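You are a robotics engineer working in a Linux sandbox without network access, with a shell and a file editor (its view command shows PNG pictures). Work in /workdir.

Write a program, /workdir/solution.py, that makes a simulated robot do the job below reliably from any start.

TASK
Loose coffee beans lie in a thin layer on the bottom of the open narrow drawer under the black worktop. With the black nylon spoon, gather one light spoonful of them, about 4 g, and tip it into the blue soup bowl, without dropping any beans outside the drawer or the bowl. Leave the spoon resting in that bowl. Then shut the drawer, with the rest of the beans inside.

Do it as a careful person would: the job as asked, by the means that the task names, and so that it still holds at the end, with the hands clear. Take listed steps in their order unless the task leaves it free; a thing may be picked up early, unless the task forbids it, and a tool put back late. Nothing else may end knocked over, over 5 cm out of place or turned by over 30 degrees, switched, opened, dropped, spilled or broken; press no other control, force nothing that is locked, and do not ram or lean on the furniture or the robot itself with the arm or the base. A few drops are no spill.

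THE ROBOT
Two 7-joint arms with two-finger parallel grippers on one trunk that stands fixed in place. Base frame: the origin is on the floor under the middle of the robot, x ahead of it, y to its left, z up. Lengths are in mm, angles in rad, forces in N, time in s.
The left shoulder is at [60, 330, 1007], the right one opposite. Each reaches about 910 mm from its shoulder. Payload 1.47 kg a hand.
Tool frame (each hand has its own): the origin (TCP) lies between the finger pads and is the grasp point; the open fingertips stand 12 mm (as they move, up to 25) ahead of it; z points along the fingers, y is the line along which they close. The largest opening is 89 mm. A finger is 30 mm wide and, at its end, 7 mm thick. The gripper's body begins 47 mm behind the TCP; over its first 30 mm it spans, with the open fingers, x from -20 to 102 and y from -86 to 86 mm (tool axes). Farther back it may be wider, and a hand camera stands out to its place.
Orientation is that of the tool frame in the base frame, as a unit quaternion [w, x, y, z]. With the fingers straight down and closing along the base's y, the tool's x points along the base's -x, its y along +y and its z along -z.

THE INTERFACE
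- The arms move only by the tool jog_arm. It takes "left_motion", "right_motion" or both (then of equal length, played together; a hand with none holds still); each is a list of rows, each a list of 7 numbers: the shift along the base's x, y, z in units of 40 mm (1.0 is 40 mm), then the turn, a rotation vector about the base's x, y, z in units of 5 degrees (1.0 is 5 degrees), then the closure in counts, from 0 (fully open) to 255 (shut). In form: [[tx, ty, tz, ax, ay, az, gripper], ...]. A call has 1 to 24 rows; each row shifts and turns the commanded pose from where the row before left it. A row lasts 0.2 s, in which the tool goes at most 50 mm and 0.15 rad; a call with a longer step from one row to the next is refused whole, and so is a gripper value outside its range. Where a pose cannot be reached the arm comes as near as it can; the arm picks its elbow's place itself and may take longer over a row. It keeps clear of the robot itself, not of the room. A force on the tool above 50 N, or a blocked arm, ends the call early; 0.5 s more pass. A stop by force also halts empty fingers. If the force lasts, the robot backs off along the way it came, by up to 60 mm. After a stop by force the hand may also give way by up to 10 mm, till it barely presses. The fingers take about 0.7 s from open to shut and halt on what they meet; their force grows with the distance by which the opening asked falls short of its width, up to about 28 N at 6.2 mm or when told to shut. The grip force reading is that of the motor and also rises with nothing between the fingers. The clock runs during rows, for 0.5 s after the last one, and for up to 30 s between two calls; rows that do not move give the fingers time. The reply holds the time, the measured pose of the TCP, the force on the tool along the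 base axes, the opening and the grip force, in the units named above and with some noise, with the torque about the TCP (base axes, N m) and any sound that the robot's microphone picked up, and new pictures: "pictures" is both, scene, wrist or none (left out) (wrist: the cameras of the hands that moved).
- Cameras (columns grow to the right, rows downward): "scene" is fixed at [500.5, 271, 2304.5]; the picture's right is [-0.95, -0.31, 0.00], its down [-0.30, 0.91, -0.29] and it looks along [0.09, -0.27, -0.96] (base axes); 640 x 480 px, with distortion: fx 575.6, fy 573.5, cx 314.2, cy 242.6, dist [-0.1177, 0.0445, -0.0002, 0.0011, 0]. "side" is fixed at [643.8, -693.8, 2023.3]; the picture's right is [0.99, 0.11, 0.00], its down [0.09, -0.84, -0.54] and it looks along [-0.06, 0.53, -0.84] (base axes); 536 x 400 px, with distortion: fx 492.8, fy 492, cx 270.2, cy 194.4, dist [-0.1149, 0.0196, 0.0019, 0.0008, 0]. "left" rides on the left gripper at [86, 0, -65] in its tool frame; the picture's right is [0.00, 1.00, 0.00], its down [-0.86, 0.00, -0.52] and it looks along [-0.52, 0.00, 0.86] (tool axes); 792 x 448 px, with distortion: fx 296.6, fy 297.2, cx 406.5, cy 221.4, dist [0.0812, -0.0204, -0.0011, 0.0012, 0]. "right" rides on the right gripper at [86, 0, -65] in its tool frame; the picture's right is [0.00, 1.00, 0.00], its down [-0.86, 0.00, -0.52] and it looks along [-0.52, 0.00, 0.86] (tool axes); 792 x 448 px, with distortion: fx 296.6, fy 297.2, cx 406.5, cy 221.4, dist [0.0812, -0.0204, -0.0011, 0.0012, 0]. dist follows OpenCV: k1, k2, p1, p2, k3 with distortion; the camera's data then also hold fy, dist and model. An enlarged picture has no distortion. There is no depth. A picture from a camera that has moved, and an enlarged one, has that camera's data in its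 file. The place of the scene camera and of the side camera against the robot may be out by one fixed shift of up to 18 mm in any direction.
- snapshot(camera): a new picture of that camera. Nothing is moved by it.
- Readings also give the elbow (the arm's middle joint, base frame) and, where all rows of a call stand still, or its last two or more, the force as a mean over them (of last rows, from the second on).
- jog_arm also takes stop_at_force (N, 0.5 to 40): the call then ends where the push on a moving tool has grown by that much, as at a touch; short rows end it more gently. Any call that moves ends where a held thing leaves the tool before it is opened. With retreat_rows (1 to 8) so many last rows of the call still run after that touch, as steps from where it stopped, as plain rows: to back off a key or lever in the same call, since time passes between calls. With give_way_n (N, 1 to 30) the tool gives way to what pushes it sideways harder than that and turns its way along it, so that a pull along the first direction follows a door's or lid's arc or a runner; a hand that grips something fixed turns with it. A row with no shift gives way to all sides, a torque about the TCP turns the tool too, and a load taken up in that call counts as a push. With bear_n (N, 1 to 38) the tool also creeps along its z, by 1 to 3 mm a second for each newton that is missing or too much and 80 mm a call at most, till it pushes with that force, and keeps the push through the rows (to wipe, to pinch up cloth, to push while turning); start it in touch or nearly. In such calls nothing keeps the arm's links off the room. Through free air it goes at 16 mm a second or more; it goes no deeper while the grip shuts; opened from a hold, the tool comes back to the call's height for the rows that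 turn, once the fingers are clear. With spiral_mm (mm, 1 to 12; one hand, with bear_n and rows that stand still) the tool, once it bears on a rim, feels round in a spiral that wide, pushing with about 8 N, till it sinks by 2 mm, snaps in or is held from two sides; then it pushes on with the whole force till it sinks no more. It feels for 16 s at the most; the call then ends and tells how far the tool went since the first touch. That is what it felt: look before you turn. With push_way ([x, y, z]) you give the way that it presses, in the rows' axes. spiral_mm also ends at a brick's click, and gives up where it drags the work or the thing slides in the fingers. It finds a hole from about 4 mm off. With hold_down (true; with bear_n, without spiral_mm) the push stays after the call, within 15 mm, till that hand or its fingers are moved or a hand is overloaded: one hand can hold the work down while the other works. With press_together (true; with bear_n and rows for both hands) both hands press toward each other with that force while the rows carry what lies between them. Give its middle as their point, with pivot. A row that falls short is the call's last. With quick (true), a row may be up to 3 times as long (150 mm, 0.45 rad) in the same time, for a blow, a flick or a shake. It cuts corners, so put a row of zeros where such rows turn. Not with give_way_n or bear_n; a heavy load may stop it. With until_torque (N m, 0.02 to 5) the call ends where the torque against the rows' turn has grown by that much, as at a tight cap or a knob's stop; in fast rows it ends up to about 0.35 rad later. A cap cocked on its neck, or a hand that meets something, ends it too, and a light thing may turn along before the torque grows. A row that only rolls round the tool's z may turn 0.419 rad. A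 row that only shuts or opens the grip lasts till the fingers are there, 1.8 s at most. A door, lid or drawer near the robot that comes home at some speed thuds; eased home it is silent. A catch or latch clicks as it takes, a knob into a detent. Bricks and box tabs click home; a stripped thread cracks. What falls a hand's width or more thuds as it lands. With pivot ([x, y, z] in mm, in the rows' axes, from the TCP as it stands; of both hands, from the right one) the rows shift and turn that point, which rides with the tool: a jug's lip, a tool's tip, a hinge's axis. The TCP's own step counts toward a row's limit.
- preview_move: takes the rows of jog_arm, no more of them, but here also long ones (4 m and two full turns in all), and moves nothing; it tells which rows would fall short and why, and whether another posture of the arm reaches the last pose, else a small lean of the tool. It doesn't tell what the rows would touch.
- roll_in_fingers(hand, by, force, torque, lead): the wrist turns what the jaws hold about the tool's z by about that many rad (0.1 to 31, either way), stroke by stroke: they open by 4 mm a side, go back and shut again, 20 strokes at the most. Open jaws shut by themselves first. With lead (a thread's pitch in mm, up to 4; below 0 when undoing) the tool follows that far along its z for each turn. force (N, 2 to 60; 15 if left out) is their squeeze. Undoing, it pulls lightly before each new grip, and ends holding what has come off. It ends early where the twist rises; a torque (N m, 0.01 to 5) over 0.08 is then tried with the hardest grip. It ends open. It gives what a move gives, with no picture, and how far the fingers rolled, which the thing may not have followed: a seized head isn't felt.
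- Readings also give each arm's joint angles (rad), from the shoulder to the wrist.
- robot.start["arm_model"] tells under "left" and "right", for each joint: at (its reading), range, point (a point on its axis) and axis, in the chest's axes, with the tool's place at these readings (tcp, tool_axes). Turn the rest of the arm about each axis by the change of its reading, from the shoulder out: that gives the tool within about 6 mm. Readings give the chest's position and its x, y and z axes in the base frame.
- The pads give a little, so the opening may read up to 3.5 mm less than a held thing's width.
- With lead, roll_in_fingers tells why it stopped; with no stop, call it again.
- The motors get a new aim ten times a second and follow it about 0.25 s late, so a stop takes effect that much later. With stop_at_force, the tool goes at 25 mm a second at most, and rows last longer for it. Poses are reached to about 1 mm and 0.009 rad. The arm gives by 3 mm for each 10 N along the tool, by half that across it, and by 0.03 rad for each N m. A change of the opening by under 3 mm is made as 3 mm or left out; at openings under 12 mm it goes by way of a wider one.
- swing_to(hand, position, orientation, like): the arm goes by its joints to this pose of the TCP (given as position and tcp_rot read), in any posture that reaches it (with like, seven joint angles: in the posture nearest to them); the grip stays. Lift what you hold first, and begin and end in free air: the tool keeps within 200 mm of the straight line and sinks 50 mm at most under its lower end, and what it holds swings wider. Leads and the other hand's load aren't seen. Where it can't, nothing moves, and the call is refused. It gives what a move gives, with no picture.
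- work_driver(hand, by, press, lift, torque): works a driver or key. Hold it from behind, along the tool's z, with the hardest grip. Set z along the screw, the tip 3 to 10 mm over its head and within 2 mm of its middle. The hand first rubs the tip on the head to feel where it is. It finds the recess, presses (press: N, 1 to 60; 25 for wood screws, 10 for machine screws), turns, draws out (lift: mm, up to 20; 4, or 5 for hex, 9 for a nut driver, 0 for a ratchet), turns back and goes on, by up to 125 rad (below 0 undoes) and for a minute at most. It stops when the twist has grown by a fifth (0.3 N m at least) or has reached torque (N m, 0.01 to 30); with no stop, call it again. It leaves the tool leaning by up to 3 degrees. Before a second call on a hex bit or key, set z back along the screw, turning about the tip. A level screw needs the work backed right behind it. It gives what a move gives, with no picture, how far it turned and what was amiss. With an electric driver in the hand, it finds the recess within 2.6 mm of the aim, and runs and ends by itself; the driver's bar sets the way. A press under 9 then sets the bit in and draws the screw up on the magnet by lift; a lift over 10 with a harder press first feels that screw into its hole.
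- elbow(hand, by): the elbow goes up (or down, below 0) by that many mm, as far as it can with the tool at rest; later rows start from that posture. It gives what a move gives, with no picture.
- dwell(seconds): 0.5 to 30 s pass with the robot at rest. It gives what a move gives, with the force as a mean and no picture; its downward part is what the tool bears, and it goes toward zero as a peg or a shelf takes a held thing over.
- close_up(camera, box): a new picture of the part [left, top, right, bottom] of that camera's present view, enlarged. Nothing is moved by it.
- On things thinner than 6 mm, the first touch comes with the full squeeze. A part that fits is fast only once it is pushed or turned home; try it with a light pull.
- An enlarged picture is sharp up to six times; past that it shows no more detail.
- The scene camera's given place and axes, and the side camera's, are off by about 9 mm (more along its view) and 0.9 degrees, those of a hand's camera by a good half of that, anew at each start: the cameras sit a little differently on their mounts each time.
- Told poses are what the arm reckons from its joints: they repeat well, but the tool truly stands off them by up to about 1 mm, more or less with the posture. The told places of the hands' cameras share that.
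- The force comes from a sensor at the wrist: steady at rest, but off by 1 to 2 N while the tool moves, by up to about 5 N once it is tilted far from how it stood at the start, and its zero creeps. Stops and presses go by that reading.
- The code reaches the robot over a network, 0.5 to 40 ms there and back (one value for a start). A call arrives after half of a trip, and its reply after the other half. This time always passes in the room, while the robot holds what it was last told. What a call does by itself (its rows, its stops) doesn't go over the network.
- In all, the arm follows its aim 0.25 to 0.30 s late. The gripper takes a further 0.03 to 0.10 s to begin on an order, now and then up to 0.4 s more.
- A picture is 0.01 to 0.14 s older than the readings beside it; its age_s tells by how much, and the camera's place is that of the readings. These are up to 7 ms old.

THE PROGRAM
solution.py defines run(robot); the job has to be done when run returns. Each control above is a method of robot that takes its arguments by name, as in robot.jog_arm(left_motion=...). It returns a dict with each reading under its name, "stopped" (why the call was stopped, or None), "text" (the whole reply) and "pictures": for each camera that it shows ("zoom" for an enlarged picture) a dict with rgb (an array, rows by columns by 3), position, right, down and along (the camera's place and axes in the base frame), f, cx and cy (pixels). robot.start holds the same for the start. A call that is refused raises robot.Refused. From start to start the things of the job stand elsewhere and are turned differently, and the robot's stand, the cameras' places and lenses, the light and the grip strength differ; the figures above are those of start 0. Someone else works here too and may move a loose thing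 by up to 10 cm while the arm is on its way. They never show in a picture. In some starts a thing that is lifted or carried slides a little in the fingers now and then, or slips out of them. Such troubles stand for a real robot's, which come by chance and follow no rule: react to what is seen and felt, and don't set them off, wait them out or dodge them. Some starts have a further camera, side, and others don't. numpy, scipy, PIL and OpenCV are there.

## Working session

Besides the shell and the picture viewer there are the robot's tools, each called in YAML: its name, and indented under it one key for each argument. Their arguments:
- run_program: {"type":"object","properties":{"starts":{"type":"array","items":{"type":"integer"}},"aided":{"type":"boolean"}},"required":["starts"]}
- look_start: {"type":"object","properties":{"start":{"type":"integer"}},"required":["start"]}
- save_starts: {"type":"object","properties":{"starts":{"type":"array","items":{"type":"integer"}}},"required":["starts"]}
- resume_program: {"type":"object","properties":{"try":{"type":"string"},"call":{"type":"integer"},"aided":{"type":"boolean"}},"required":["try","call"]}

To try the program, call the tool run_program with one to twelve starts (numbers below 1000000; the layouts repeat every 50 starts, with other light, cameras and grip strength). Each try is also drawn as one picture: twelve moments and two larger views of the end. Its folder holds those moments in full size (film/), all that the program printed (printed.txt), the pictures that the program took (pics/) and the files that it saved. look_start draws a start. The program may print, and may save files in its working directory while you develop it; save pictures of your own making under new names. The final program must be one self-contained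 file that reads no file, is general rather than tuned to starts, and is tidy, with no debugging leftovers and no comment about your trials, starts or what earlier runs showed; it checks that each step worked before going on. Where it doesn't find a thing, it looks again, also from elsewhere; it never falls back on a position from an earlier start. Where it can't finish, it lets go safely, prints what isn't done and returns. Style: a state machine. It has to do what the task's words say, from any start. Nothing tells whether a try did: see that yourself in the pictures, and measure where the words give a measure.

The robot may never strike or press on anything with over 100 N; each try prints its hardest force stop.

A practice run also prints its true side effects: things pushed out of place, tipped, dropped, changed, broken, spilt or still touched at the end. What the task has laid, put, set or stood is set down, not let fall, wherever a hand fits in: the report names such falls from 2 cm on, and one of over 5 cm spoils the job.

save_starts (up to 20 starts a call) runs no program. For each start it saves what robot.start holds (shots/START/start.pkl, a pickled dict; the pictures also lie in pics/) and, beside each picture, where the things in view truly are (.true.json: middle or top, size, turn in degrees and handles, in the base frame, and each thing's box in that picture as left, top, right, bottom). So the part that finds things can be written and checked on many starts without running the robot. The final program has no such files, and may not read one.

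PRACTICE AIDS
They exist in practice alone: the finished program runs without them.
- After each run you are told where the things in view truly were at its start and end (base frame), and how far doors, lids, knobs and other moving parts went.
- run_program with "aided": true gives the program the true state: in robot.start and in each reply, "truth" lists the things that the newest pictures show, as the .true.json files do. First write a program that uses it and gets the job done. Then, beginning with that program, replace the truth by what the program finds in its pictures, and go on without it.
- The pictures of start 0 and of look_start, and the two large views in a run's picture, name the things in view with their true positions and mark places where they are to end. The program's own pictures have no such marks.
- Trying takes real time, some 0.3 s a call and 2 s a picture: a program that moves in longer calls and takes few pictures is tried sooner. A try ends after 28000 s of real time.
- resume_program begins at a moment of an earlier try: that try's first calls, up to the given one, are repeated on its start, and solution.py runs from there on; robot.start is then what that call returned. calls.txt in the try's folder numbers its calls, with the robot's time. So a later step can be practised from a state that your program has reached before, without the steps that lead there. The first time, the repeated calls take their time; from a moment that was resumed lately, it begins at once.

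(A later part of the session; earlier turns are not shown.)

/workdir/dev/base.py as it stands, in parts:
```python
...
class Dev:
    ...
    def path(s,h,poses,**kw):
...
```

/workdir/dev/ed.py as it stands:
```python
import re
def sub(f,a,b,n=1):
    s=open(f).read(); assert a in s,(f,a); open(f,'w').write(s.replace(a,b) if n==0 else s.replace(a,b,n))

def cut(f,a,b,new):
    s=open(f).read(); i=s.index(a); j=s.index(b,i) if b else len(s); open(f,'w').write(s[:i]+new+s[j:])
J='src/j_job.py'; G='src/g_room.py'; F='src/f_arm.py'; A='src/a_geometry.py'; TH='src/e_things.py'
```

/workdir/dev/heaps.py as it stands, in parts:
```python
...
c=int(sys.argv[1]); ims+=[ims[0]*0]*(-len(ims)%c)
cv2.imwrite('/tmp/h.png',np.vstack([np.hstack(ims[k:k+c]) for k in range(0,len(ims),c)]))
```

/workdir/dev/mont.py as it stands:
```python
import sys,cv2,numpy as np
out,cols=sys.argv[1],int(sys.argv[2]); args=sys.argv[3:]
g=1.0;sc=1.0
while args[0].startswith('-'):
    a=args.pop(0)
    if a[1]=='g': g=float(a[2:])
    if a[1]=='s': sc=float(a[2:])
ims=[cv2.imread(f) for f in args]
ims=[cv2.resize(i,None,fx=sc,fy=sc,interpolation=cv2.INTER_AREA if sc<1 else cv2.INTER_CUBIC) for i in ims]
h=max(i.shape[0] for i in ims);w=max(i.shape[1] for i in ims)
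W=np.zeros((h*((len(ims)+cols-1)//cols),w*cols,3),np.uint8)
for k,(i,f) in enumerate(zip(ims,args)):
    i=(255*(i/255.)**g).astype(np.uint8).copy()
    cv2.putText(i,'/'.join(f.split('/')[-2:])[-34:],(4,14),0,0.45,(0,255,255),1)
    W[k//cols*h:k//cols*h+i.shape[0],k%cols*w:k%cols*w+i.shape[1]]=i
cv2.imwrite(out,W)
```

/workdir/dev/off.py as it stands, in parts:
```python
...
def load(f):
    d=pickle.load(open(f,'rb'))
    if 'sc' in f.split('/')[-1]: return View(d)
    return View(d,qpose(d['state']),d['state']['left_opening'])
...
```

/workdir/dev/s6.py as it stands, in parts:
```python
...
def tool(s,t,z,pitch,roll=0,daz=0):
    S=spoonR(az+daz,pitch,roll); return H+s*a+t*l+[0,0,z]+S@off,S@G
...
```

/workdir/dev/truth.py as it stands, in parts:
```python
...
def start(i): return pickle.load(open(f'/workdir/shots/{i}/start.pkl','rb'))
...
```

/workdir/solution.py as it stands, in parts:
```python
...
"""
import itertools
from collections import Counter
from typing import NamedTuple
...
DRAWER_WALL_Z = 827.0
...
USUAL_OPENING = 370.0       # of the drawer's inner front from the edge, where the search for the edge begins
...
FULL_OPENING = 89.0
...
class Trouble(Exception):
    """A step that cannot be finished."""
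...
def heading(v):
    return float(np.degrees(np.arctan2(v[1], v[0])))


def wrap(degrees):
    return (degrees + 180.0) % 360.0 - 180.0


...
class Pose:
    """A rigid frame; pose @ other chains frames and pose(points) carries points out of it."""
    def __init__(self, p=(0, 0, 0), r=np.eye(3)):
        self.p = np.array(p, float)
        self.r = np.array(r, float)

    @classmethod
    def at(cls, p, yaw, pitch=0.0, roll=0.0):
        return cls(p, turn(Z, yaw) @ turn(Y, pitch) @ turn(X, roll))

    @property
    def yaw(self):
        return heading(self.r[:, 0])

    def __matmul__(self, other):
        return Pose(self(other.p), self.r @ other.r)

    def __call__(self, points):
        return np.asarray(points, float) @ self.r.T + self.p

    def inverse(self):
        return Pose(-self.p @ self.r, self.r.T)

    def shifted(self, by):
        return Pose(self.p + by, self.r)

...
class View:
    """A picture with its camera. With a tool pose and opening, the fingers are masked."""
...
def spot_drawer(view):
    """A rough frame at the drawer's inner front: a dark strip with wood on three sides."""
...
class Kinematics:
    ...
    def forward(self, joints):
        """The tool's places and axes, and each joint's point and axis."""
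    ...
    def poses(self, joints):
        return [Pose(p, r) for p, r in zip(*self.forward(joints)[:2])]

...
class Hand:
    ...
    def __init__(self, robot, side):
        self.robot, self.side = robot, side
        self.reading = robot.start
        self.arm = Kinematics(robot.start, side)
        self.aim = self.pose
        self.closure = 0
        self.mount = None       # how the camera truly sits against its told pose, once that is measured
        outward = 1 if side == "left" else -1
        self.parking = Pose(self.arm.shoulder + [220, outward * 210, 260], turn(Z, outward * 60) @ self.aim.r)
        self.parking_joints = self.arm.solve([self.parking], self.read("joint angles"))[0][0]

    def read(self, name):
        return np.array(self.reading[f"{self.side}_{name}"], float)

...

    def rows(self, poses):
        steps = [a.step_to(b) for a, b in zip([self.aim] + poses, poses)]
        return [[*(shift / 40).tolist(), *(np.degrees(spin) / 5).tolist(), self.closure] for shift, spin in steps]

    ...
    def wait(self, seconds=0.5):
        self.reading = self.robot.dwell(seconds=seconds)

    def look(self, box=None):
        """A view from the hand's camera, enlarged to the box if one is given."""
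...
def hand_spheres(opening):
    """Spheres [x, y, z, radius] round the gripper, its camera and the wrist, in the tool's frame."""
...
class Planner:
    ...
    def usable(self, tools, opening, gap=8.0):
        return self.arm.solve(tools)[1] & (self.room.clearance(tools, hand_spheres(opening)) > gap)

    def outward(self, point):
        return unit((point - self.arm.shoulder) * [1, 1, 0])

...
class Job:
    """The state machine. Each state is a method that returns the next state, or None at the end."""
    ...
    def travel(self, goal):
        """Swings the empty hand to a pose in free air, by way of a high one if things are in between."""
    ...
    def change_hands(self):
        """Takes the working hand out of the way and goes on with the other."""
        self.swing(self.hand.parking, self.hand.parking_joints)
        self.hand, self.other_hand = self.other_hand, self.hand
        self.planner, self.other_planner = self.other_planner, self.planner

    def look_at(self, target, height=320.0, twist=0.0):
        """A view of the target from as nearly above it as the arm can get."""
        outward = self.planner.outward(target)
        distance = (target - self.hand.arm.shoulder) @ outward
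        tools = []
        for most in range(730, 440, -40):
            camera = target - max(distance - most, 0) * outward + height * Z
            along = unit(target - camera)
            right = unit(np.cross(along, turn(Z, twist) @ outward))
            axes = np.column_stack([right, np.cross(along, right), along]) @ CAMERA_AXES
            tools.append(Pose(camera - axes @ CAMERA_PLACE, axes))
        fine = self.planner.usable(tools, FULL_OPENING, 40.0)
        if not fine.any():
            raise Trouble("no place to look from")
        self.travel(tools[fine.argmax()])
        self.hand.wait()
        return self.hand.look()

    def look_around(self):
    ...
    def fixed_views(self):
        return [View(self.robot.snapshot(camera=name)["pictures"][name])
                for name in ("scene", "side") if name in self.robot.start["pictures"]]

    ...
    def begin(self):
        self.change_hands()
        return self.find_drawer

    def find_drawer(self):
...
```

```bash
cd /workdir && cat > /tmp/a.py <<'E'
import pickle,sys,numpy as np
sys.path.insert(0,'/workdir')
from solution import *
np.set_printoptions(precision=2,suppress=True,linewidth=170)
class R:
    class Refused(Exception): pass
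for s in [38,88,138,39,32,10]:
    r=R(); r.start=pickle.load(open(f'shots/{s}/start.pkl','rb'))
    j=Job(r)
    print(s,'left',r.start['left_position'],r.start['left_joint angles'],'right',r.start['right_position'],r.start['right_joint angles'])
    q=j.hand.parking_joints[None]; pts=j.hand.arm.forward(q)[2][0]; print('  parked right',q,pts[[1,3,5]].round().tolist())
    j.hand,j.other_hand=j.other_hand,j.hand; j.planner,j.other_planner=j.other_planner,j.planner
    g=sorted((spot_drawer(View(r.start['pictures'][n])) for n in ('scene','side') if n in r.start['pictures']),key=lambda g:-g[1])
    rough=g[0][0]; j.room.kitchen=rough@Pose(USUAL_OPENING*X)
    target=rough([150,0,DRAWER_WALL_Z])
    class Done(Exception): pass
    def swing(goal,q):
        q=q[None]; pts=j.hand.arm.forward(q)[2][0]
        print('  tool',goal.p.round(),'z',goal.r[:,2],'wrist',pts[5].round(),'elbow',pts[3].round(),q[0])
        j.hand.reading={**j.hand.reading,'left_joint angles':q[0]}
    j.hand.swing=swing
    def w(): raise Done
    j.hand.wait=w
    try: j.look_at(target,350.,wrap(rough.yaw-heading(j.planner.outward(target))))
    except Done: pass
E
python3 /tmp/a.py; python3 dev/mont.py /tmp/m.png 2 runs/042_start38/pics/000_s*.png runs/042_start38/pics/01*_s*.png
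```

```text
38 left [336.5, 429.7, 1232.3] [1.705, -1.103, -0.531, 1.56, -0.799, 2.457, -2.365] right [329.9, -415.8, 1204.5] [-0.969, -0.595, 0.37, 1.824, 0.213, 1.874, 2.552]
  parked right [[-2.14 -0.61  0.68  1.45  0.45  2.14  2.85]] [[60.0, -330.0, 1007.0], [161.0, -234.0, 1270.0], [260.0, -467.0, 1514.0]]
  tool [ 341.  219. 1326.] z [ 0.4   0.07 -0.92] wrist [ 198.  260. 1537.] elbow [  79.  460. 1274.] [ 1.58 -0.62 -0.36  1.51 -0.71  2.04 -1.13]
  tool [ 340.  -36. 1276.] z [ 0.57  0.04 -0.82] wrist [ 172.   24. 1463.] elbow [  71.  321. 1304.] [ 1.45 -0.14 -0.19  1.46 -0.62  1.63  0.1 ]
  tool [ 327. -240. 1077.] z [ 0.51 -0.05 -0.86] wrist [ 193. -151. 1279.] elbow [  98.  187. 1265.] [ 1.32  0.34 -0.03  1.41 -0.53  1.22  1.34]
88 left [336.4, 429.6, 1162.6] [1.365, -1.133, -0.637, 1.892, -0.707, 2.161, -2.524] right [263.3, -290.1, 1275.5] [1.124, -0.702, -0.344, 1.606, -0.271, 2.189, -2.445]
  parked right [[-0.21 -0.38 -0.35  1.48 -0.14  2.02 -2.69]] [[60.0, -330.0, 1007.0], [-6.0, -334.0, 1297.0], [217.0, -498.0, 1514.0]]
  tool [ 375.  305. 1242.] z [ 0.26  0.12 -0.96] wrist [ 253.  324. 1469.] elbow [  45.  502. 1249.] [ 1.34 -0.77 -0.48  1.78 -0.67  1.93 -1.54]
  tool [ 395.  134. 1263.] z [ 0.45  0.16 -0.88] wrist [ 237.  155. 1466.] elbow [  59.  404. 1295.] [ 1.32 -0.41 -0.33  1.67 -0.62  1.71 -0.56]
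  tool [ 387.  -52. 1206.] z [ 0.55  0.1  -0.83] wrist [ 223.   -7. 1400.] elbow [  78.  298. 1303.] [ 1.3  -0.05 -0.17  1.57 -0.58  1.48  0.42]
  tool [ 344. -212. 1077.] z [ 0.52 -0.   -0.86] wrist [ 206. -137. 1282.] elbow [ 100.  198. 1271.] [ 1.28  0.31 -0.02  1.46 -0.54  1.25  1.41]
138 left [336.8, 429.2, 1161.9] [-1.778, -0.962, 0.654, 1.927, 0.576, 1.991, 2.037] right [278.7, -275.3, 1187.1] [1.066, -0.834, -0.358, 1.986, -0.283, 1.944, -2.426]
  parked right [[-0.25 -0.38 -0.32  1.48 -0.13  2.02 -2.7 ]] [[60.0, -330.0, 1007.0], [-4.0, -331.0, 1298.0], [218.0, -497.0, 1514.0]]
  tool [ 392.  354. 1216.] z [ 0.12  0.06 -0.99] wrist [ 292.  315. 1451.] elbow [  -6.  238. 1282.] [-0.75 -0.55  0.43  1.78  0.2   1.73  1.81]
  tool [ 491.  143. 1177.] z [ 0.24  0.09 -0.97] wrist [ 366.  157. 1403.] elbow [  69.  316. 1304.] [ 0.27 -0.13  0.21  1.64 -0.17  1.46  1.57]
  tool [ 327. -224. 1077.] z [ 0.51 -0.05 -0.86] wrist [ 194. -135. 1279.] elbow [  96.  202. 1273.] [ 1.3   0.28 -0.01  1.49 -0.54  1.2   1.34]
39 left [385.9, 66.1, 1216.1] [0.531, -0.077, 0.138, 1.398, 0.012, 1.819, -2.471] right [317.5, -229.2, 1229.5] [1.236, -0.616, -0.449, 1.723, -0.276, 1.972, -2.391]
  parked right [[-0.14 -0.39 -0.39  1.48 -0.16  2.02 -2.66]] [[60.0, -330.0, 1007.0], [-9.0, -340.0, 1296.0], [216.0, -499.0, 1514.0]]
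  tool [ 399.    6. 1181.] z [ 0.11  0.07 -0.99] wrist [ 320.   45. 1424.] elbow [  99.  288. 1299.] [ 0.73  0.02  0.1   1.41 -0.13  1.69 -1.49]
  tool [ 394.  -65. 1146.] z [ 0.24  0.1  -0.97] wrist [ 293.  -26. 1381.] elbow [ 108.  259. 1292.] [ 0.93  0.11  0.06  1.43 -0.27  1.55 -0.51]
  tool [ 366. -142. 1112.] z [ 0.39  0.08 -0.92] wrist [ 245.  -91. 1334.] elbow [ 106.  228. 1283.] [ 1.14  0.21  0.03  1.44 -0.41  1.42  0.48]
  tool [ 312. -220. 1077.] z [ 0.52  0.   -0.86] wrist [ 177. -145. 1284.] elbow [  92.  196. 1271.] [ 1.34  0.3  -0.01  1.45 -0.55  1.29  1.46]
32 left [419.3, 507.5, 1162.5] [-1.08, -0.25, 0.511, 1.7, 0.122, 1.66, 2.569] right [317.4, -228.9, 1213.1] [1.222, -0.648, -0.443, 1.796, -0.281, 1.93, -2.382]
  parked right [[-0.15 -0.39 -0.38  1.49 -0.16  2.02 -2.67]] [[60.0, -330.0, 1007.0], [-9.0, -339.0, 1296.0], [216.0, -498.0, 1514.0]]
  tool [ 568.  193. 1136.] z [ 0.13  0.12 -0.98] wrist [ 465.  190. 1372.] elbow [ 144.  307. 1292.] [ 0.14  0.12  0.22  1.44 -0.19  1.5   1.98]
  tool [ 336. -260. 1077.] z [ 0.52 -0.   -0.86] wrist [ 196. -185. 1281.] elbow [ 102.  151. 1241.] [ 1.36  0.49 -0.07  1.19 -0.5   1.33  1.38]
10 left [463.2, 9.9, 1234.9] [0.723, 0.471, -0.119, 0.581, 0.059, 2.089, -2.494] right [300.5, -251.0, 1199.4] [1.185, -0.749, -0.414, 1.894, -0.297, 1.936, -2.379]
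  parked right [[-0.18 -0.39 -0.36  1.48 -0.15  2.02 -2.68]] [[60.0, -330.0, 1007.0], [-7.0, -337.0, 1297.0], [217.0, -498.0, 1514.0]]
  tool [ 456.  -48. 1198.] z [ 0.11  0.07 -0.99] wrist [ 375.  -13. 1440.] elbow [ 172.  203. 1252.] [ 0.88  0.43 -0.09  0.8  -0.09  1.89 -1.51]
  tool [ 430. -108. 1158.] z [ 0.24  0.11 -0.96] wrist [ 326.  -74. 1392.] elbow [ 145.  195. 1259.] [ 1.03  0.39 -0.07  1.02 -0.24  1.69 -0.52]
  tool [ 383. -167. 1118.] z [ 0.39  0.09 -0.92] wrist [ 258. -120. 1339.] elbow [ 118.  193. 1265.] [ 1.18  0.35 -0.04  1.23 -0.4   1.49  0.47]
  tool [ 312. -220. 1077.] z [ 0.52 -0.   -0.86] wrist [ 177. -144. 1284.] elbow [  92.  196. 1271.] [ 1.34  0.3  -0.01  1.45 -0.55  1.29  1.46]
```

View /tmp/m.png

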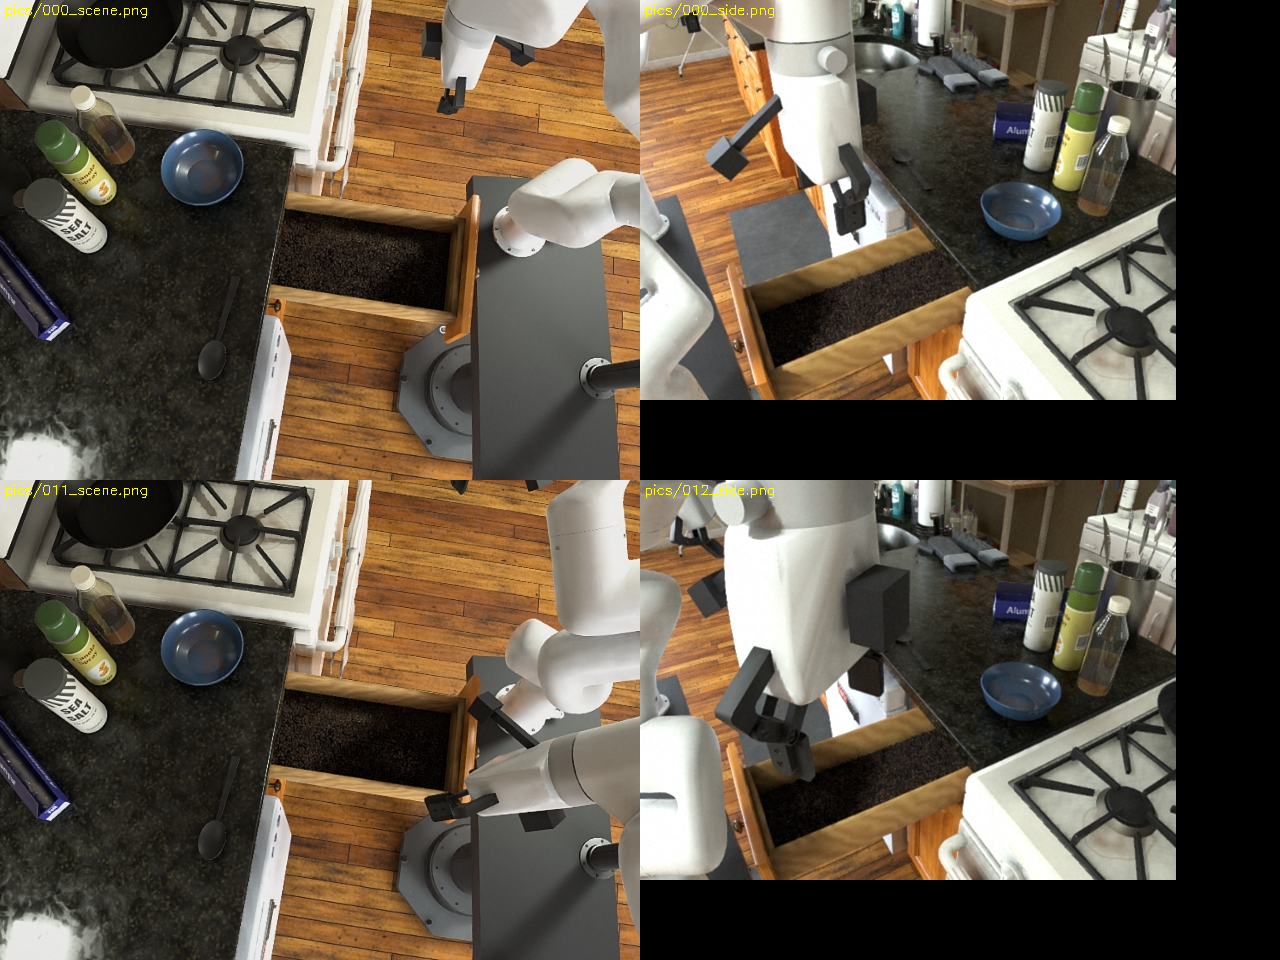

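```bash
cd /workdir && cat > dev/fin.py <<'E'
"""for final-build runs: heap over the bowl (last but one zoom), dish after tipping, bowl seen by the hand, end"""
import sys,glob,cv2,numpy as np,json
rows=[]
for d in sys.argv[1:]:
    z=sorted(glob.glob(d+'/pics/*_zoom.png'))
    if len(z)<3: continue
    h=sorted(glob.glob(d+'/pics/*_left.png')+glob.glob(d+'/pics/*_right.png'))[-1]
    def g(a): return (255*(a/255.)**0.65).astype(np.uint8)
    a=cv2.imread(z[-3]); H,W=a.shape[:2]; a=g(cv2.resize(a[:int(W*.3),int(W*.3):int(W*.7)],(300,225),interpolation=cv2.INTER_AREA))
    b=cv2.imread(h); blue=cv2.GaussianBlur(np.clip(b[...,0].astype(np.float32)-b[...,2],0,40)*(b[...,1]>b[...,2]),(0,0),35); y,x=np.unravel_index(blue.argmax(),blue.shape)
    b=cv2.resize(cv2.getRectSubPix(b,(300,225),(float(x),float(y+10))),(300,225))
    t=np.hstack([a,b]); cv2.putText(t,d.split('start')[-1]+' zooms %d'%len(z),(3,14),0,.5,(0,255,255)); rows.append(t)
if len(rows)%2: rows.append(0*rows[0])
cv2.imwrite('/tmp/h.png',np.vstack([np.hstack(rows[i:i+2]) for i in range(0,len(rows),2)]))
E
python3 dev/fin.py runs/042_start*
```

```text
(no output)
```

View /tmp/h.png

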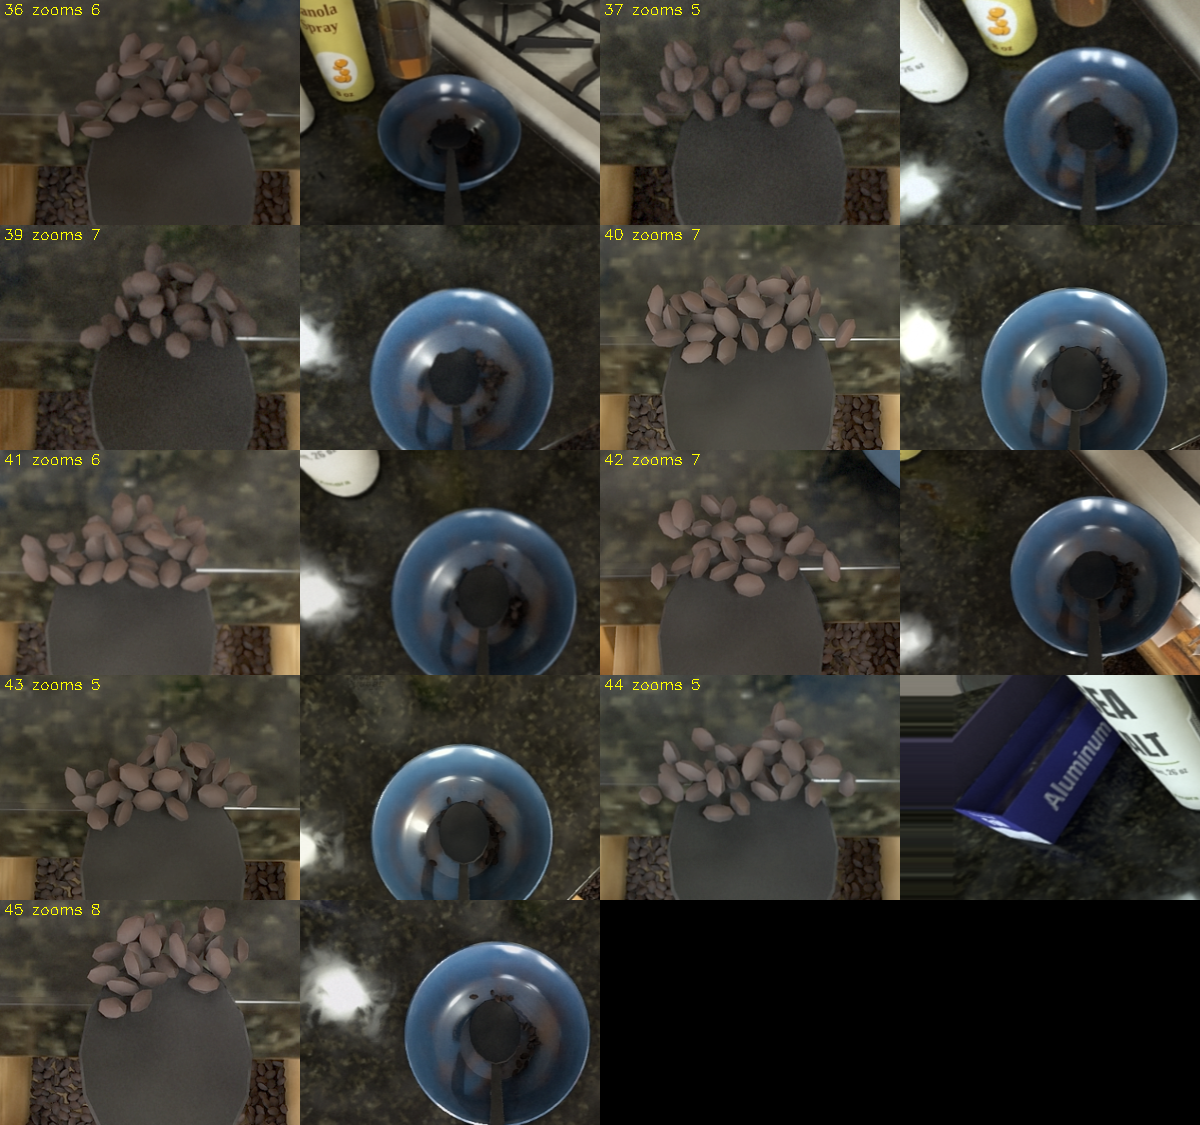

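```bash
cd /workdir && python3 - <<'E'
exec(open('dev/ed.py').read())
cut(F,"""        outward = 1 if side == "left" else -1
""","""
    def read(self, name):""","")
sub(F,"""    def rows(self, poses):""","""    @property
    def parking(self):
        \"\"\"The joint angles that put the hand high up at its own side, with the elbow behind the shoulder.\"\"\"
        outward = 1 if self.side == "left" else -1
        roll = np.clip(self.read("joint angles")[6], -2.4, 2.4)
        return np.array([0.15 * outward, -0.39, 0.38 * outward, 1.49, 0.16 * outward, 2.02, roll])

    def rows(self, poses):""")
sub(J,"""        self.swing(self.hand.parking, self.hand.parking_joints)
""","""        self.swing(self.hand.arm.poses(self.hand.parking[None])[0], self.hand.parking)
""")
sub(J,"""        fine = self.planner.usable(tools, FULL_OPENING, 40.0)
        if not fine.any():
            raise Trouble("no place to look from")
        self.travel(tools[fine.argmax()])
        self.hand.wait()
        return self.hand.look()
""","""        for tool in itertools.compress(tools, self.planner.usable(tools, FULL_OPENING, 40.0)):
            with contextlib.suppress(self.robot.Refused):
                self.travel(tool)
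                self.hand.wait()
                return self.hand.look()
        raise Trouble("no place to look from")
""")
sub(J,"""        for most in range(730, 440, -40):
            camera = target - max(distance - most, 0) * outward + height * Z
""","""        for short in np.unique(np.maximum(distance - np.arange(450, 731, 40), 0)):
            camera = target - short * outward + height * Z
""")
sub(A,"import itertools\n","import contextlib\nimport itertools\n")
E
python3 dev/build.py; grep -n "parking" solution.py; sed -n '/^class Hand/,/def can_follow/p' solution.py
```

```text
1464 lines
590:    def parking(self):
991:        self.swing(self.hand.arm.poses(self.hand.parking[None])[0], self.hand.parking)
class Hand:
    """Moves one hand and keeps track of the pose that it was last told."""

    ROW_SECONDS = 0.2
    MOST_ROWS = 24

    def __init__(self, robot, side):
        self.robot, self.side = robot, side
        self.reading = robot.start
        self.arm = Kinematics(robot.start, side)
        self.aim = self.pose
        self.closure = 0
        self.mount = None       # how the camera truly sits against its told pose, once that is measured

    def read(self, name):
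        return np.array(self.reading[f"{self.side}_{name}"], float)

    @property
    def pose(self):
        return Pose(self.read("position"), Rotation.from_quat(np.roll(self.read("tcp_rot"), -1)).as_matrix())

    @property
    def opening(self):
        return float(self.read("opening"))

    @property
    def parking(self):
        """The joint angles that put the hand high up at its own side, with the elbow behind the shoulder."""
        outward = 1 if self.side == "left" else -1
        roll = np.clip(self.read("joint angles")[6], -2.4, 2.4)
        return np.array([0.15 * outward, -0.39, 0.38 * outward, 1.49, 0.16 * outward, 2.02, roll])

    def rows(self, poses):
        steps = [a.step_to(b) for a, b in zip([self.aim] + poses, poses)]
        return [[*(shift / 40).tolist(), *(np.degrees(spin) / 5).tolist(), self.closure] for shift, spin in steps]

    def can_follow(self, poses):
```

save_starts:
  starts: [1038,1088,1138,1032,1082,1132,1010,1060,1039,1089,1020,1070,1120,1015,1065,1025,1075,1021,1045,1095]

```text
shots/1038: start.pkl, pics/000_scene.true.json, pics/000_right.true.json, pics/000_left.true.json, pics/000_side.true.json
shots/1088: start.pkl, pics/000_scene.true.json, pics/000_right.true.json, pics/000_left.true.json, pics/000_side.true.json
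shots/1138: start.pkl, pics/000_scene.true.json, pics/000_right.true.json, pics/000_left.true.json, pics/000_side.true.json
shots/1032: start.pkl, pics/000_scene.true.json, pics/000_right.true.json, pics/000_left.true.json, pics/000_side.true.json
shots/1082: start.pkl, pics/000_scene.true.json, pics/000_right.true.json, pics/000_left.true.json, pics/000_side.true.json
shots/1132: start.pkl, pics/000_scene.true.json, pics/000_right.true.json, pics/000_left.true.json, pics/000_side.true.json
shots/1010: start.pkl, pics/000_scene.true.json, pics/000_right.true.json, pics/000_left.true.json, pics/000_side.true.json
shots/1060: start.pkl, pics/000_scene.true.json, pics/000_right.true.json, pics/000_left.true.json, pics/000_side.true.json
shots/1039: start.pkl, pics/000_scene.true.json, pics/000_right.true.json, pics/000_left.true.json, pics/000_side.true.json
shots/1089: start.pkl, pics/000_scene.true.json, pics/000_right.true.json, pics/000_left.true.json, pics/000_side.true.json
shots/1020: start.pkl, pics/000_scene.true.json, pics/000_right.true.json, pics/000_left.true.json, pics/000_side.true.json
shots/1070: start.pkl, pics/000_scene.true.json, pics/000_right.true.json, pics/000_left.true.json, pics/000_side.true.json
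shots/1120: start.pkl, pics/000_scene.true.json, pics/000_right.true.json, pics/000_left.true.json, pics/000_side.true.json
shots/1015: start.pkl, pics/000_scene.true.json, pics/000_right.true.json, pics/000_left.true.json, pics/000_side.true.json
shots/1065: start.pkl, pics/000_scene.true.json, pics/000_right.true.json, pics/000_left.true.json, pics/000_side.true.json
shots/1025: start.pkl, pics/000_scene.true.json, pics/000_right.true.json, pics/000_left.true.json, pics/000_side.true.json
shots/1075: start.pkl, pics/000_scene.true.json, pics/000_right.true.json, pics/000_left.true.json, pics/000_side.true.json
shots/1021: start.pkl, pics/000_scene.true.json, pics/000_right.true.json, pics/000_left.true.json, pics/000_side.true.json
shots/1045: start.pkl, pics/000_scene.true.json, pics/000_right.true.json, pics/000_left.true.json, pics/000_side.true.json
shots/1095: start.pkl, pics/000_scene.true.json, pics/000_right.true.json, pics/000_left.true.json, pics/000_side.true.json
```

```bash
cd /workdir && cat > dev/arms.py <<'E'
import pickle,sys,os,numpy as np
sys.path.insert(0,'/workdir')
from solution import *
from multiprocessing import Pool
np.set_printoptions(precision=2,suppress=True,linewidth=170)
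class R:
    class Refused(Exception): pass
def body(arm,q):
    p,r,pts,_=arm.forward(q[None]); pts=pts[0]; tool=Pose(p[0],r[0])
    s=[np.c_[np.linspace(a,b,8),np.full(8,55)] for a,b in ((pts[1]-[0,0,150],pts[1]),(pts[1],pts[3]),(pts[3],pts[5]))]
    h=hand_spheres(89)[:-1]; s.append(np.c_[tool(h[:,:3]),h[:,3]])
    return np.vstack(s)
def one(s):
    r=R(); r.start=pickle.load(open(f'shots/{s}/start.pkl','rb'))
    r.snapshot=lambda camera: r.start
    j=Job(r); gaps=[]
    for h,o in ((j.hand,j.other_hand),(j.other_hand,j.hand)):
        def swing(goal,q,h=h,o=o):
            B=body(o.arm,o.read('joint angles'))
            gaps.append((min((np.linalg.norm(A[:,None,:3]-B[:,:3],axis=2)-A[:,None,3]-B[:,3]).min() for A in (body(h.arm,x) for x in np.linspace(h.read('joint angles'),q,8))),h.side[0],min(p.p[2] for p in h.arm.poses(np.linspace(h.read('joint angles'),q,8)))))
            h.reading={**h.reading,h.side+'_joint angles':q}; h.aim=goal
        h.swing=swing
    class Done(Exception): pass
    def w(): raise Done
    j.hand.wait=j.other_hand.wait=w
    j.begin(); n=len(gaps)
    sc=[round(spot_drawer(v)[1],2) for v in j.fixed_views()]
    try: j.find_drawer()
    except Done: pass
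    return s,j.hand.side,sc,'park gap %.0f z %.0f'%(min(g[0] for g in gaps[:n]),min(g[2] for g in gaps[:n])),'then %.0f'%min(g[0] for g in gaps[n:]),np.round(r.start['right_joint angles'],1).tolist()[:3],np.round(r.start['left_joint angles'],1).tolist()[:3]
if __name__=='__main__':
    for x in Pool(6).map(one,sorted(map(int,os.listdir('shots')))): print(*x)
E
OMP_NUM_THREADS=1 python3 dev/arms.py
```

```text
0 left [0.99, 0.99] park gap 459 z 1233 then 191 [1.2, -0.5, -0.5] [-0.7, -0.1, 0.1]
1 left [0.81, 0.85] park gap 390 z 1265 then 188 [0.8, -0.3, -0.1] [-0.7, -0.1, -0.1]
2 left [0.97, 0.97] park gap 461 z 1204 then 200 [1.2, -0.6, -0.4] [-0.8, -0.2, 0.1]
3 left [0.99, 0.86] park gap 418 z 1203 then 218 [0.9, -0.2, -0.2] [-0.8, -0.1, 0.0]
4 left [0.97, 0.89] park gap 454 z 1232 then 208 [1.3, -0.6, -0.5] [-1.0, -0.2, 0.3]
5 left [0.88, 0.87] park gap 101 z 1213 then 356 [0.8, -0.0, 0.1] [1.1, -0.7, -0.4]
6 left [0.88, 0.95] park gap 424 z 1251 then 223 [1.3, -0.4, -0.5] [-0.9, -0.4, 0.1]
7 left [0.94, 0.97] park gap 441 z 1250 then 164 [1.3, -0.5, -0.5] [-1.0, -0.2, 0.3]
8 left [0.68, 0.95] park gap 86 z 1198 then 268 [1.1, -0.3, -0.4] [0.9, -0.2, -0.2]
9 left [0.98, 0.95] park gap 119 z 1224 then 177 [1.2, -0.5, -0.5] [0.7, -0.1, 0.1]
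10 left [0.72, 0.78] park gap 165 z 1200 then 117 [1.2, -0.7, -0.4] [0.7, 0.5, -0.1]
11 left [0.79, 0.85] park gap 177 z 1200 then 196 [1.2, -0.7, -0.4] [0.4, 0.2, 0.2]
12 left [0.98, 0.96] park gap 463 z 1188 then 139 [1.2, -0.5, -0.4] [-0.5, 0.2, -0.2]
13 left [0.94, 0.85] park gap 238 z 1231 then 351 [0.9, 0.0, 0.0] [-0.9, -0.3, 0.4]
14 left [0.97, 0.96] park gap 443 z 1231 then 161 [1.2, -0.4, -0.5] [-0.7, -0.2, 0.0]
15 left [0.74, 0.93] park gap 448 z 1265 then 149 [1.3, -0.4, -0.5] [-0.9, -0.2, 0.4]
16 left [0.98, 0.83] park gap 401 z 1248 then 183 [0.9, -0.2, -0.2] [-0.8, -0.4, 0.1]
17 left [0.95, 0.89] park gap 452 z 1214 then 167 [1.2, -0.6, -0.4] [-0.9, -0.2, 0.3]
18 left [0.91, 0.95] park gap 207 z 1188 then 351 [0.3, 0.0, 0.7] [-1.3, -0.4, 0.1]
19 left [0.95, 0.92] park gap 148 z 1248 then 150 [1.3, -0.7, -0.5] [0.7, -0.1, 0.1]
20 right [0.96, 0.91] park gap 165 z 1243 then 300 [1.2, -0.3, -0.5] [1.2, -0.4, -0.5]
21 left [0.96, 0.9] park gap 448 z 1257 then 138 [1.3, -0.4, -0.5] [-0.7, -0.2, 0.1]
22 left [0.97, 0.98] park gap 383 z 1264 then 234 [0.7, -0.3, 0.0] [-0.6, -0.2, -0.2]
23 left [0.89, 0.95] park gap 157 z 1198 then 192 [1.1, -0.6, -0.4] [0.7, -0.2, -0.0]
24 left [0.94, 0.8] park gap 461 z 1188 then 264 [1.2, -0.5, -0.4] [-0.4, 0.2, -0.2]
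25 left [0.31, 0.97] park gap 475 z 1199 then 151 [1.2, -0.6, -0.5] [-0.7, -0.1, 0.1]
26 left [0.97, 0.91] park gap 445 z 1254 then 149 [1.4, -0.4, -0.6] [-0.8, -0.2, 0.1]
27 left [0.86, 0.95] park gap 458 z 1260 then 175 [1.3, -0.5, -0.5] [-0.9, -0.1, 0.3]
28 left [0.98, 0.96] park gap 487 z 1197 then 162 [1.2, -0.7, -0.4] [-0.6, -0.2, 0.0]
29 left [0.92, 0.95] park gap 285 z 1251 then 331 [0.8, -0.0, 0.0] [-0.7, -0.2, 0.2]
30 left [0.98, 0.97] park gap 426 z 1247 then 273 [1.3, -0.4, -0.5] [-0.9, -0.4, 0.1]
31 left [0.97, 0.9] park gap 118 z 1256 then 277 [0.8, -0.3, 0.0] [1.2, -0.5, -0.4]
32 left [0.9, 0.98] park gap 446 z 1213 then 122 [1.2, -0.6, -0.4] [-1.1, -0.2, 0.5]
33 left [0.98, 0.96] park gap 463 z 1210 then 198 [1.2, -0.6, -0.4] [-0.8, -0.2, 0.1]
34 left [0.98, 0.95] park gap 462 z 1221 then 181 [1.2, -0.6, -0.4] [-0.9, -0.2, 0.2]
35 left [0.91, 0.96] park gap 382 z 1264 then 197 [0.8, -0.3, -0.0] [-0.6, -0.1, -0.2]
36 left [0.94, 0.95] park gap 482 z 1185 then 176 [1.1, -0.8, -0.4] [-0.8, -0.2, 0.3]
37 left [0.99, 0.97] park gap 451 z 1257 then 195 [1.2, -0.3, -0.5] [-0.4, 0.2, -0.3]
38 left [0.95, 0.82] park gap 501 z 1205 then 127 [-1.0, -0.6, 0.4] [1.7, -1.1, -0.5]
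39 left [0.89, 0.95] park gap 136 z 1229 then 117 [1.2, -0.6, -0.4] [0.5, -0.1, 0.1]
40 left [0.79, 0.87] park gap 204 z 1163 then 320 [0.9, -0.0, 0.1] [-1.0, -0.3, 0.4]
41 left [0.64, 0.92] park gap 187 z 1163 then 323 [0.9, -0.0, 0.1] [-1.0, -0.5, 0.5]
42 left [0.92, 0.85] park gap 503 z 1264 then 172 [1.3, -0.6, -0.4] [-0.5, -0.2, 0.0]
43 left [0.91, 1.0] park gap 127 z 1245 then 291 [0.7, -0.2, 0.1] [0.9, -0.5, -0.3]
44 left [0.95, 0.9] park gap 391 z 1265 then 268 [0.8, -0.3, -0.1] [-0.6, -0.2, -0.0]
45 left [0.88, 0.95] park gap 233 z 1163 then 356 [0.9, 0.0, 0.1] [-1.2, -0.2, -0.0]
53 left [0.94, 0.94] park gap 438 z 1189 then 197 [1.1, -0.3, -0.4] [-0.4, -0.2, -0.3]
88 left [0.89, 0.91] park gap 550 z 1265 then 149 [1.1, -0.7, -0.3] [1.4, -1.1, -0.6]
106 left [0.99, 0.97] park gap 388 z 1265 then 234 [0.8, -0.3, -0.1] [-0.6, -0.2, -0.0]
138 left [0.75, 0.86] park gap 288 z 1187 then 135 [1.1, -0.8, -0.4] [-1.8, -1.0, 0.7]
1009 left [0.88, 0.93] park gap 463 z 1193 then 158 [1.2, -0.6, -0.4] [-0.6, -0.2, 0.1]
1010 left [0.88, 0.91] park gap 101 z 1255 then 120 [1.3, -0.5, -0.5] [0.8, -0.2, 0.1]
1015 left [0.89, 0.93] park gap 475 z 1201 then 137 [1.2, -0.6, -0.4] [-0.6, -0.0, 0.1]
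1020 right [0.92, 0.93] park gap 388 z 1265 then 349 [0.8, -0.3, -0.1] [-0.6, -0.2, -0.1]
1021 left [0.93, 0.9] park gap 159 z 1264 then 130 [1.0, -0.4, -0.2] [0.8, -0.2, -0.2]
1025 left [0.95, 1.0] park gap 462 z 1194 then 159 [1.2, -0.6, -0.4] [-0.6, -0.2, 0.0]
1032 left [0.98, 0.91] park gap 467 z 1234 then 109 [1.3, -0.7, -0.4] [-1.0, -0.2, 0.5]
1038 left [0.97, 0.89] park gap 541 z 1198 then 135 [1.1, -0.9, -0.4] [1.7, -1.2, -0.5]
1039 left [0.78, 0.86] park gap 105 z 1256 then 111 [1.4, -0.4, -0.6] [0.7, -0.1, 0.0]
1045 left [0.87, 0.9] park gap 257 z 1163 then 349 [0.8, 0.1, 0.1] [-0.8, -0.5, 0.2]
1060 left [0.9, 0.83] park gap 166 z 1253 then 146 [1.3, -0.7, -0.4] [0.8, -0.3, 0.1]
1065 left [0.95, 0.9] park gap 468 z 1194 then 125 [1.2, -0.8, -0.4] [-1.0, -0.2, 0.4]
1070 right [0.95, 0.93] park gap 131 z 1220 then 307 [1.0, -0.3, -0.3] [0.6, -0.3, -0.1]
1075 left [0.97, 0.76] park gap 131 z 1255 then 175 [1.2, -0.6, -0.4] [0.7, -0.3, 0.1]
1082 left [0.96, 0.96] park gap 495 z 1244 then 107 [1.2, -0.7, -0.4] [-0.8, -0.2, 0.2]
1088 left [0.87, 0.94] park gap 526 z 1239 then 142 [1.3, -0.7, -0.4] [1.5, -1.2, -0.6]
1089 left [0.94, 0.94] park gap 44 z 1264 then 117 [0.9, -0.4, -0.1] [0.7, -0.1, 0.1]
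1095 left [0.82, 0.82] park gap 264 z 1163 then 393 [0.7, 0.1, 0.1] [-1.0, -0.6, 0.3]
1120 right [0.97, 0.96] park gap 179 z 1185 then 315 [1.2, -0.5, -0.4] [1.2, -0.3, -0.5]
1132 left [0.8, 0.99] park gap 177 z 1264 then 110 [1.3, -0.7, -0.4] [0.6, -0.0, 0.1]
1138 left [0.83, 0.81] park gap 527 z 1235 then 154 [1.3, -0.8, -0.4] [1.5, -1.1, -0.6]
250011 left [0.86, 0.92] park gap 169 z 1224 then 200 [1.2, -0.6, -0.4] [0.8, -0.2, -0.1]
```

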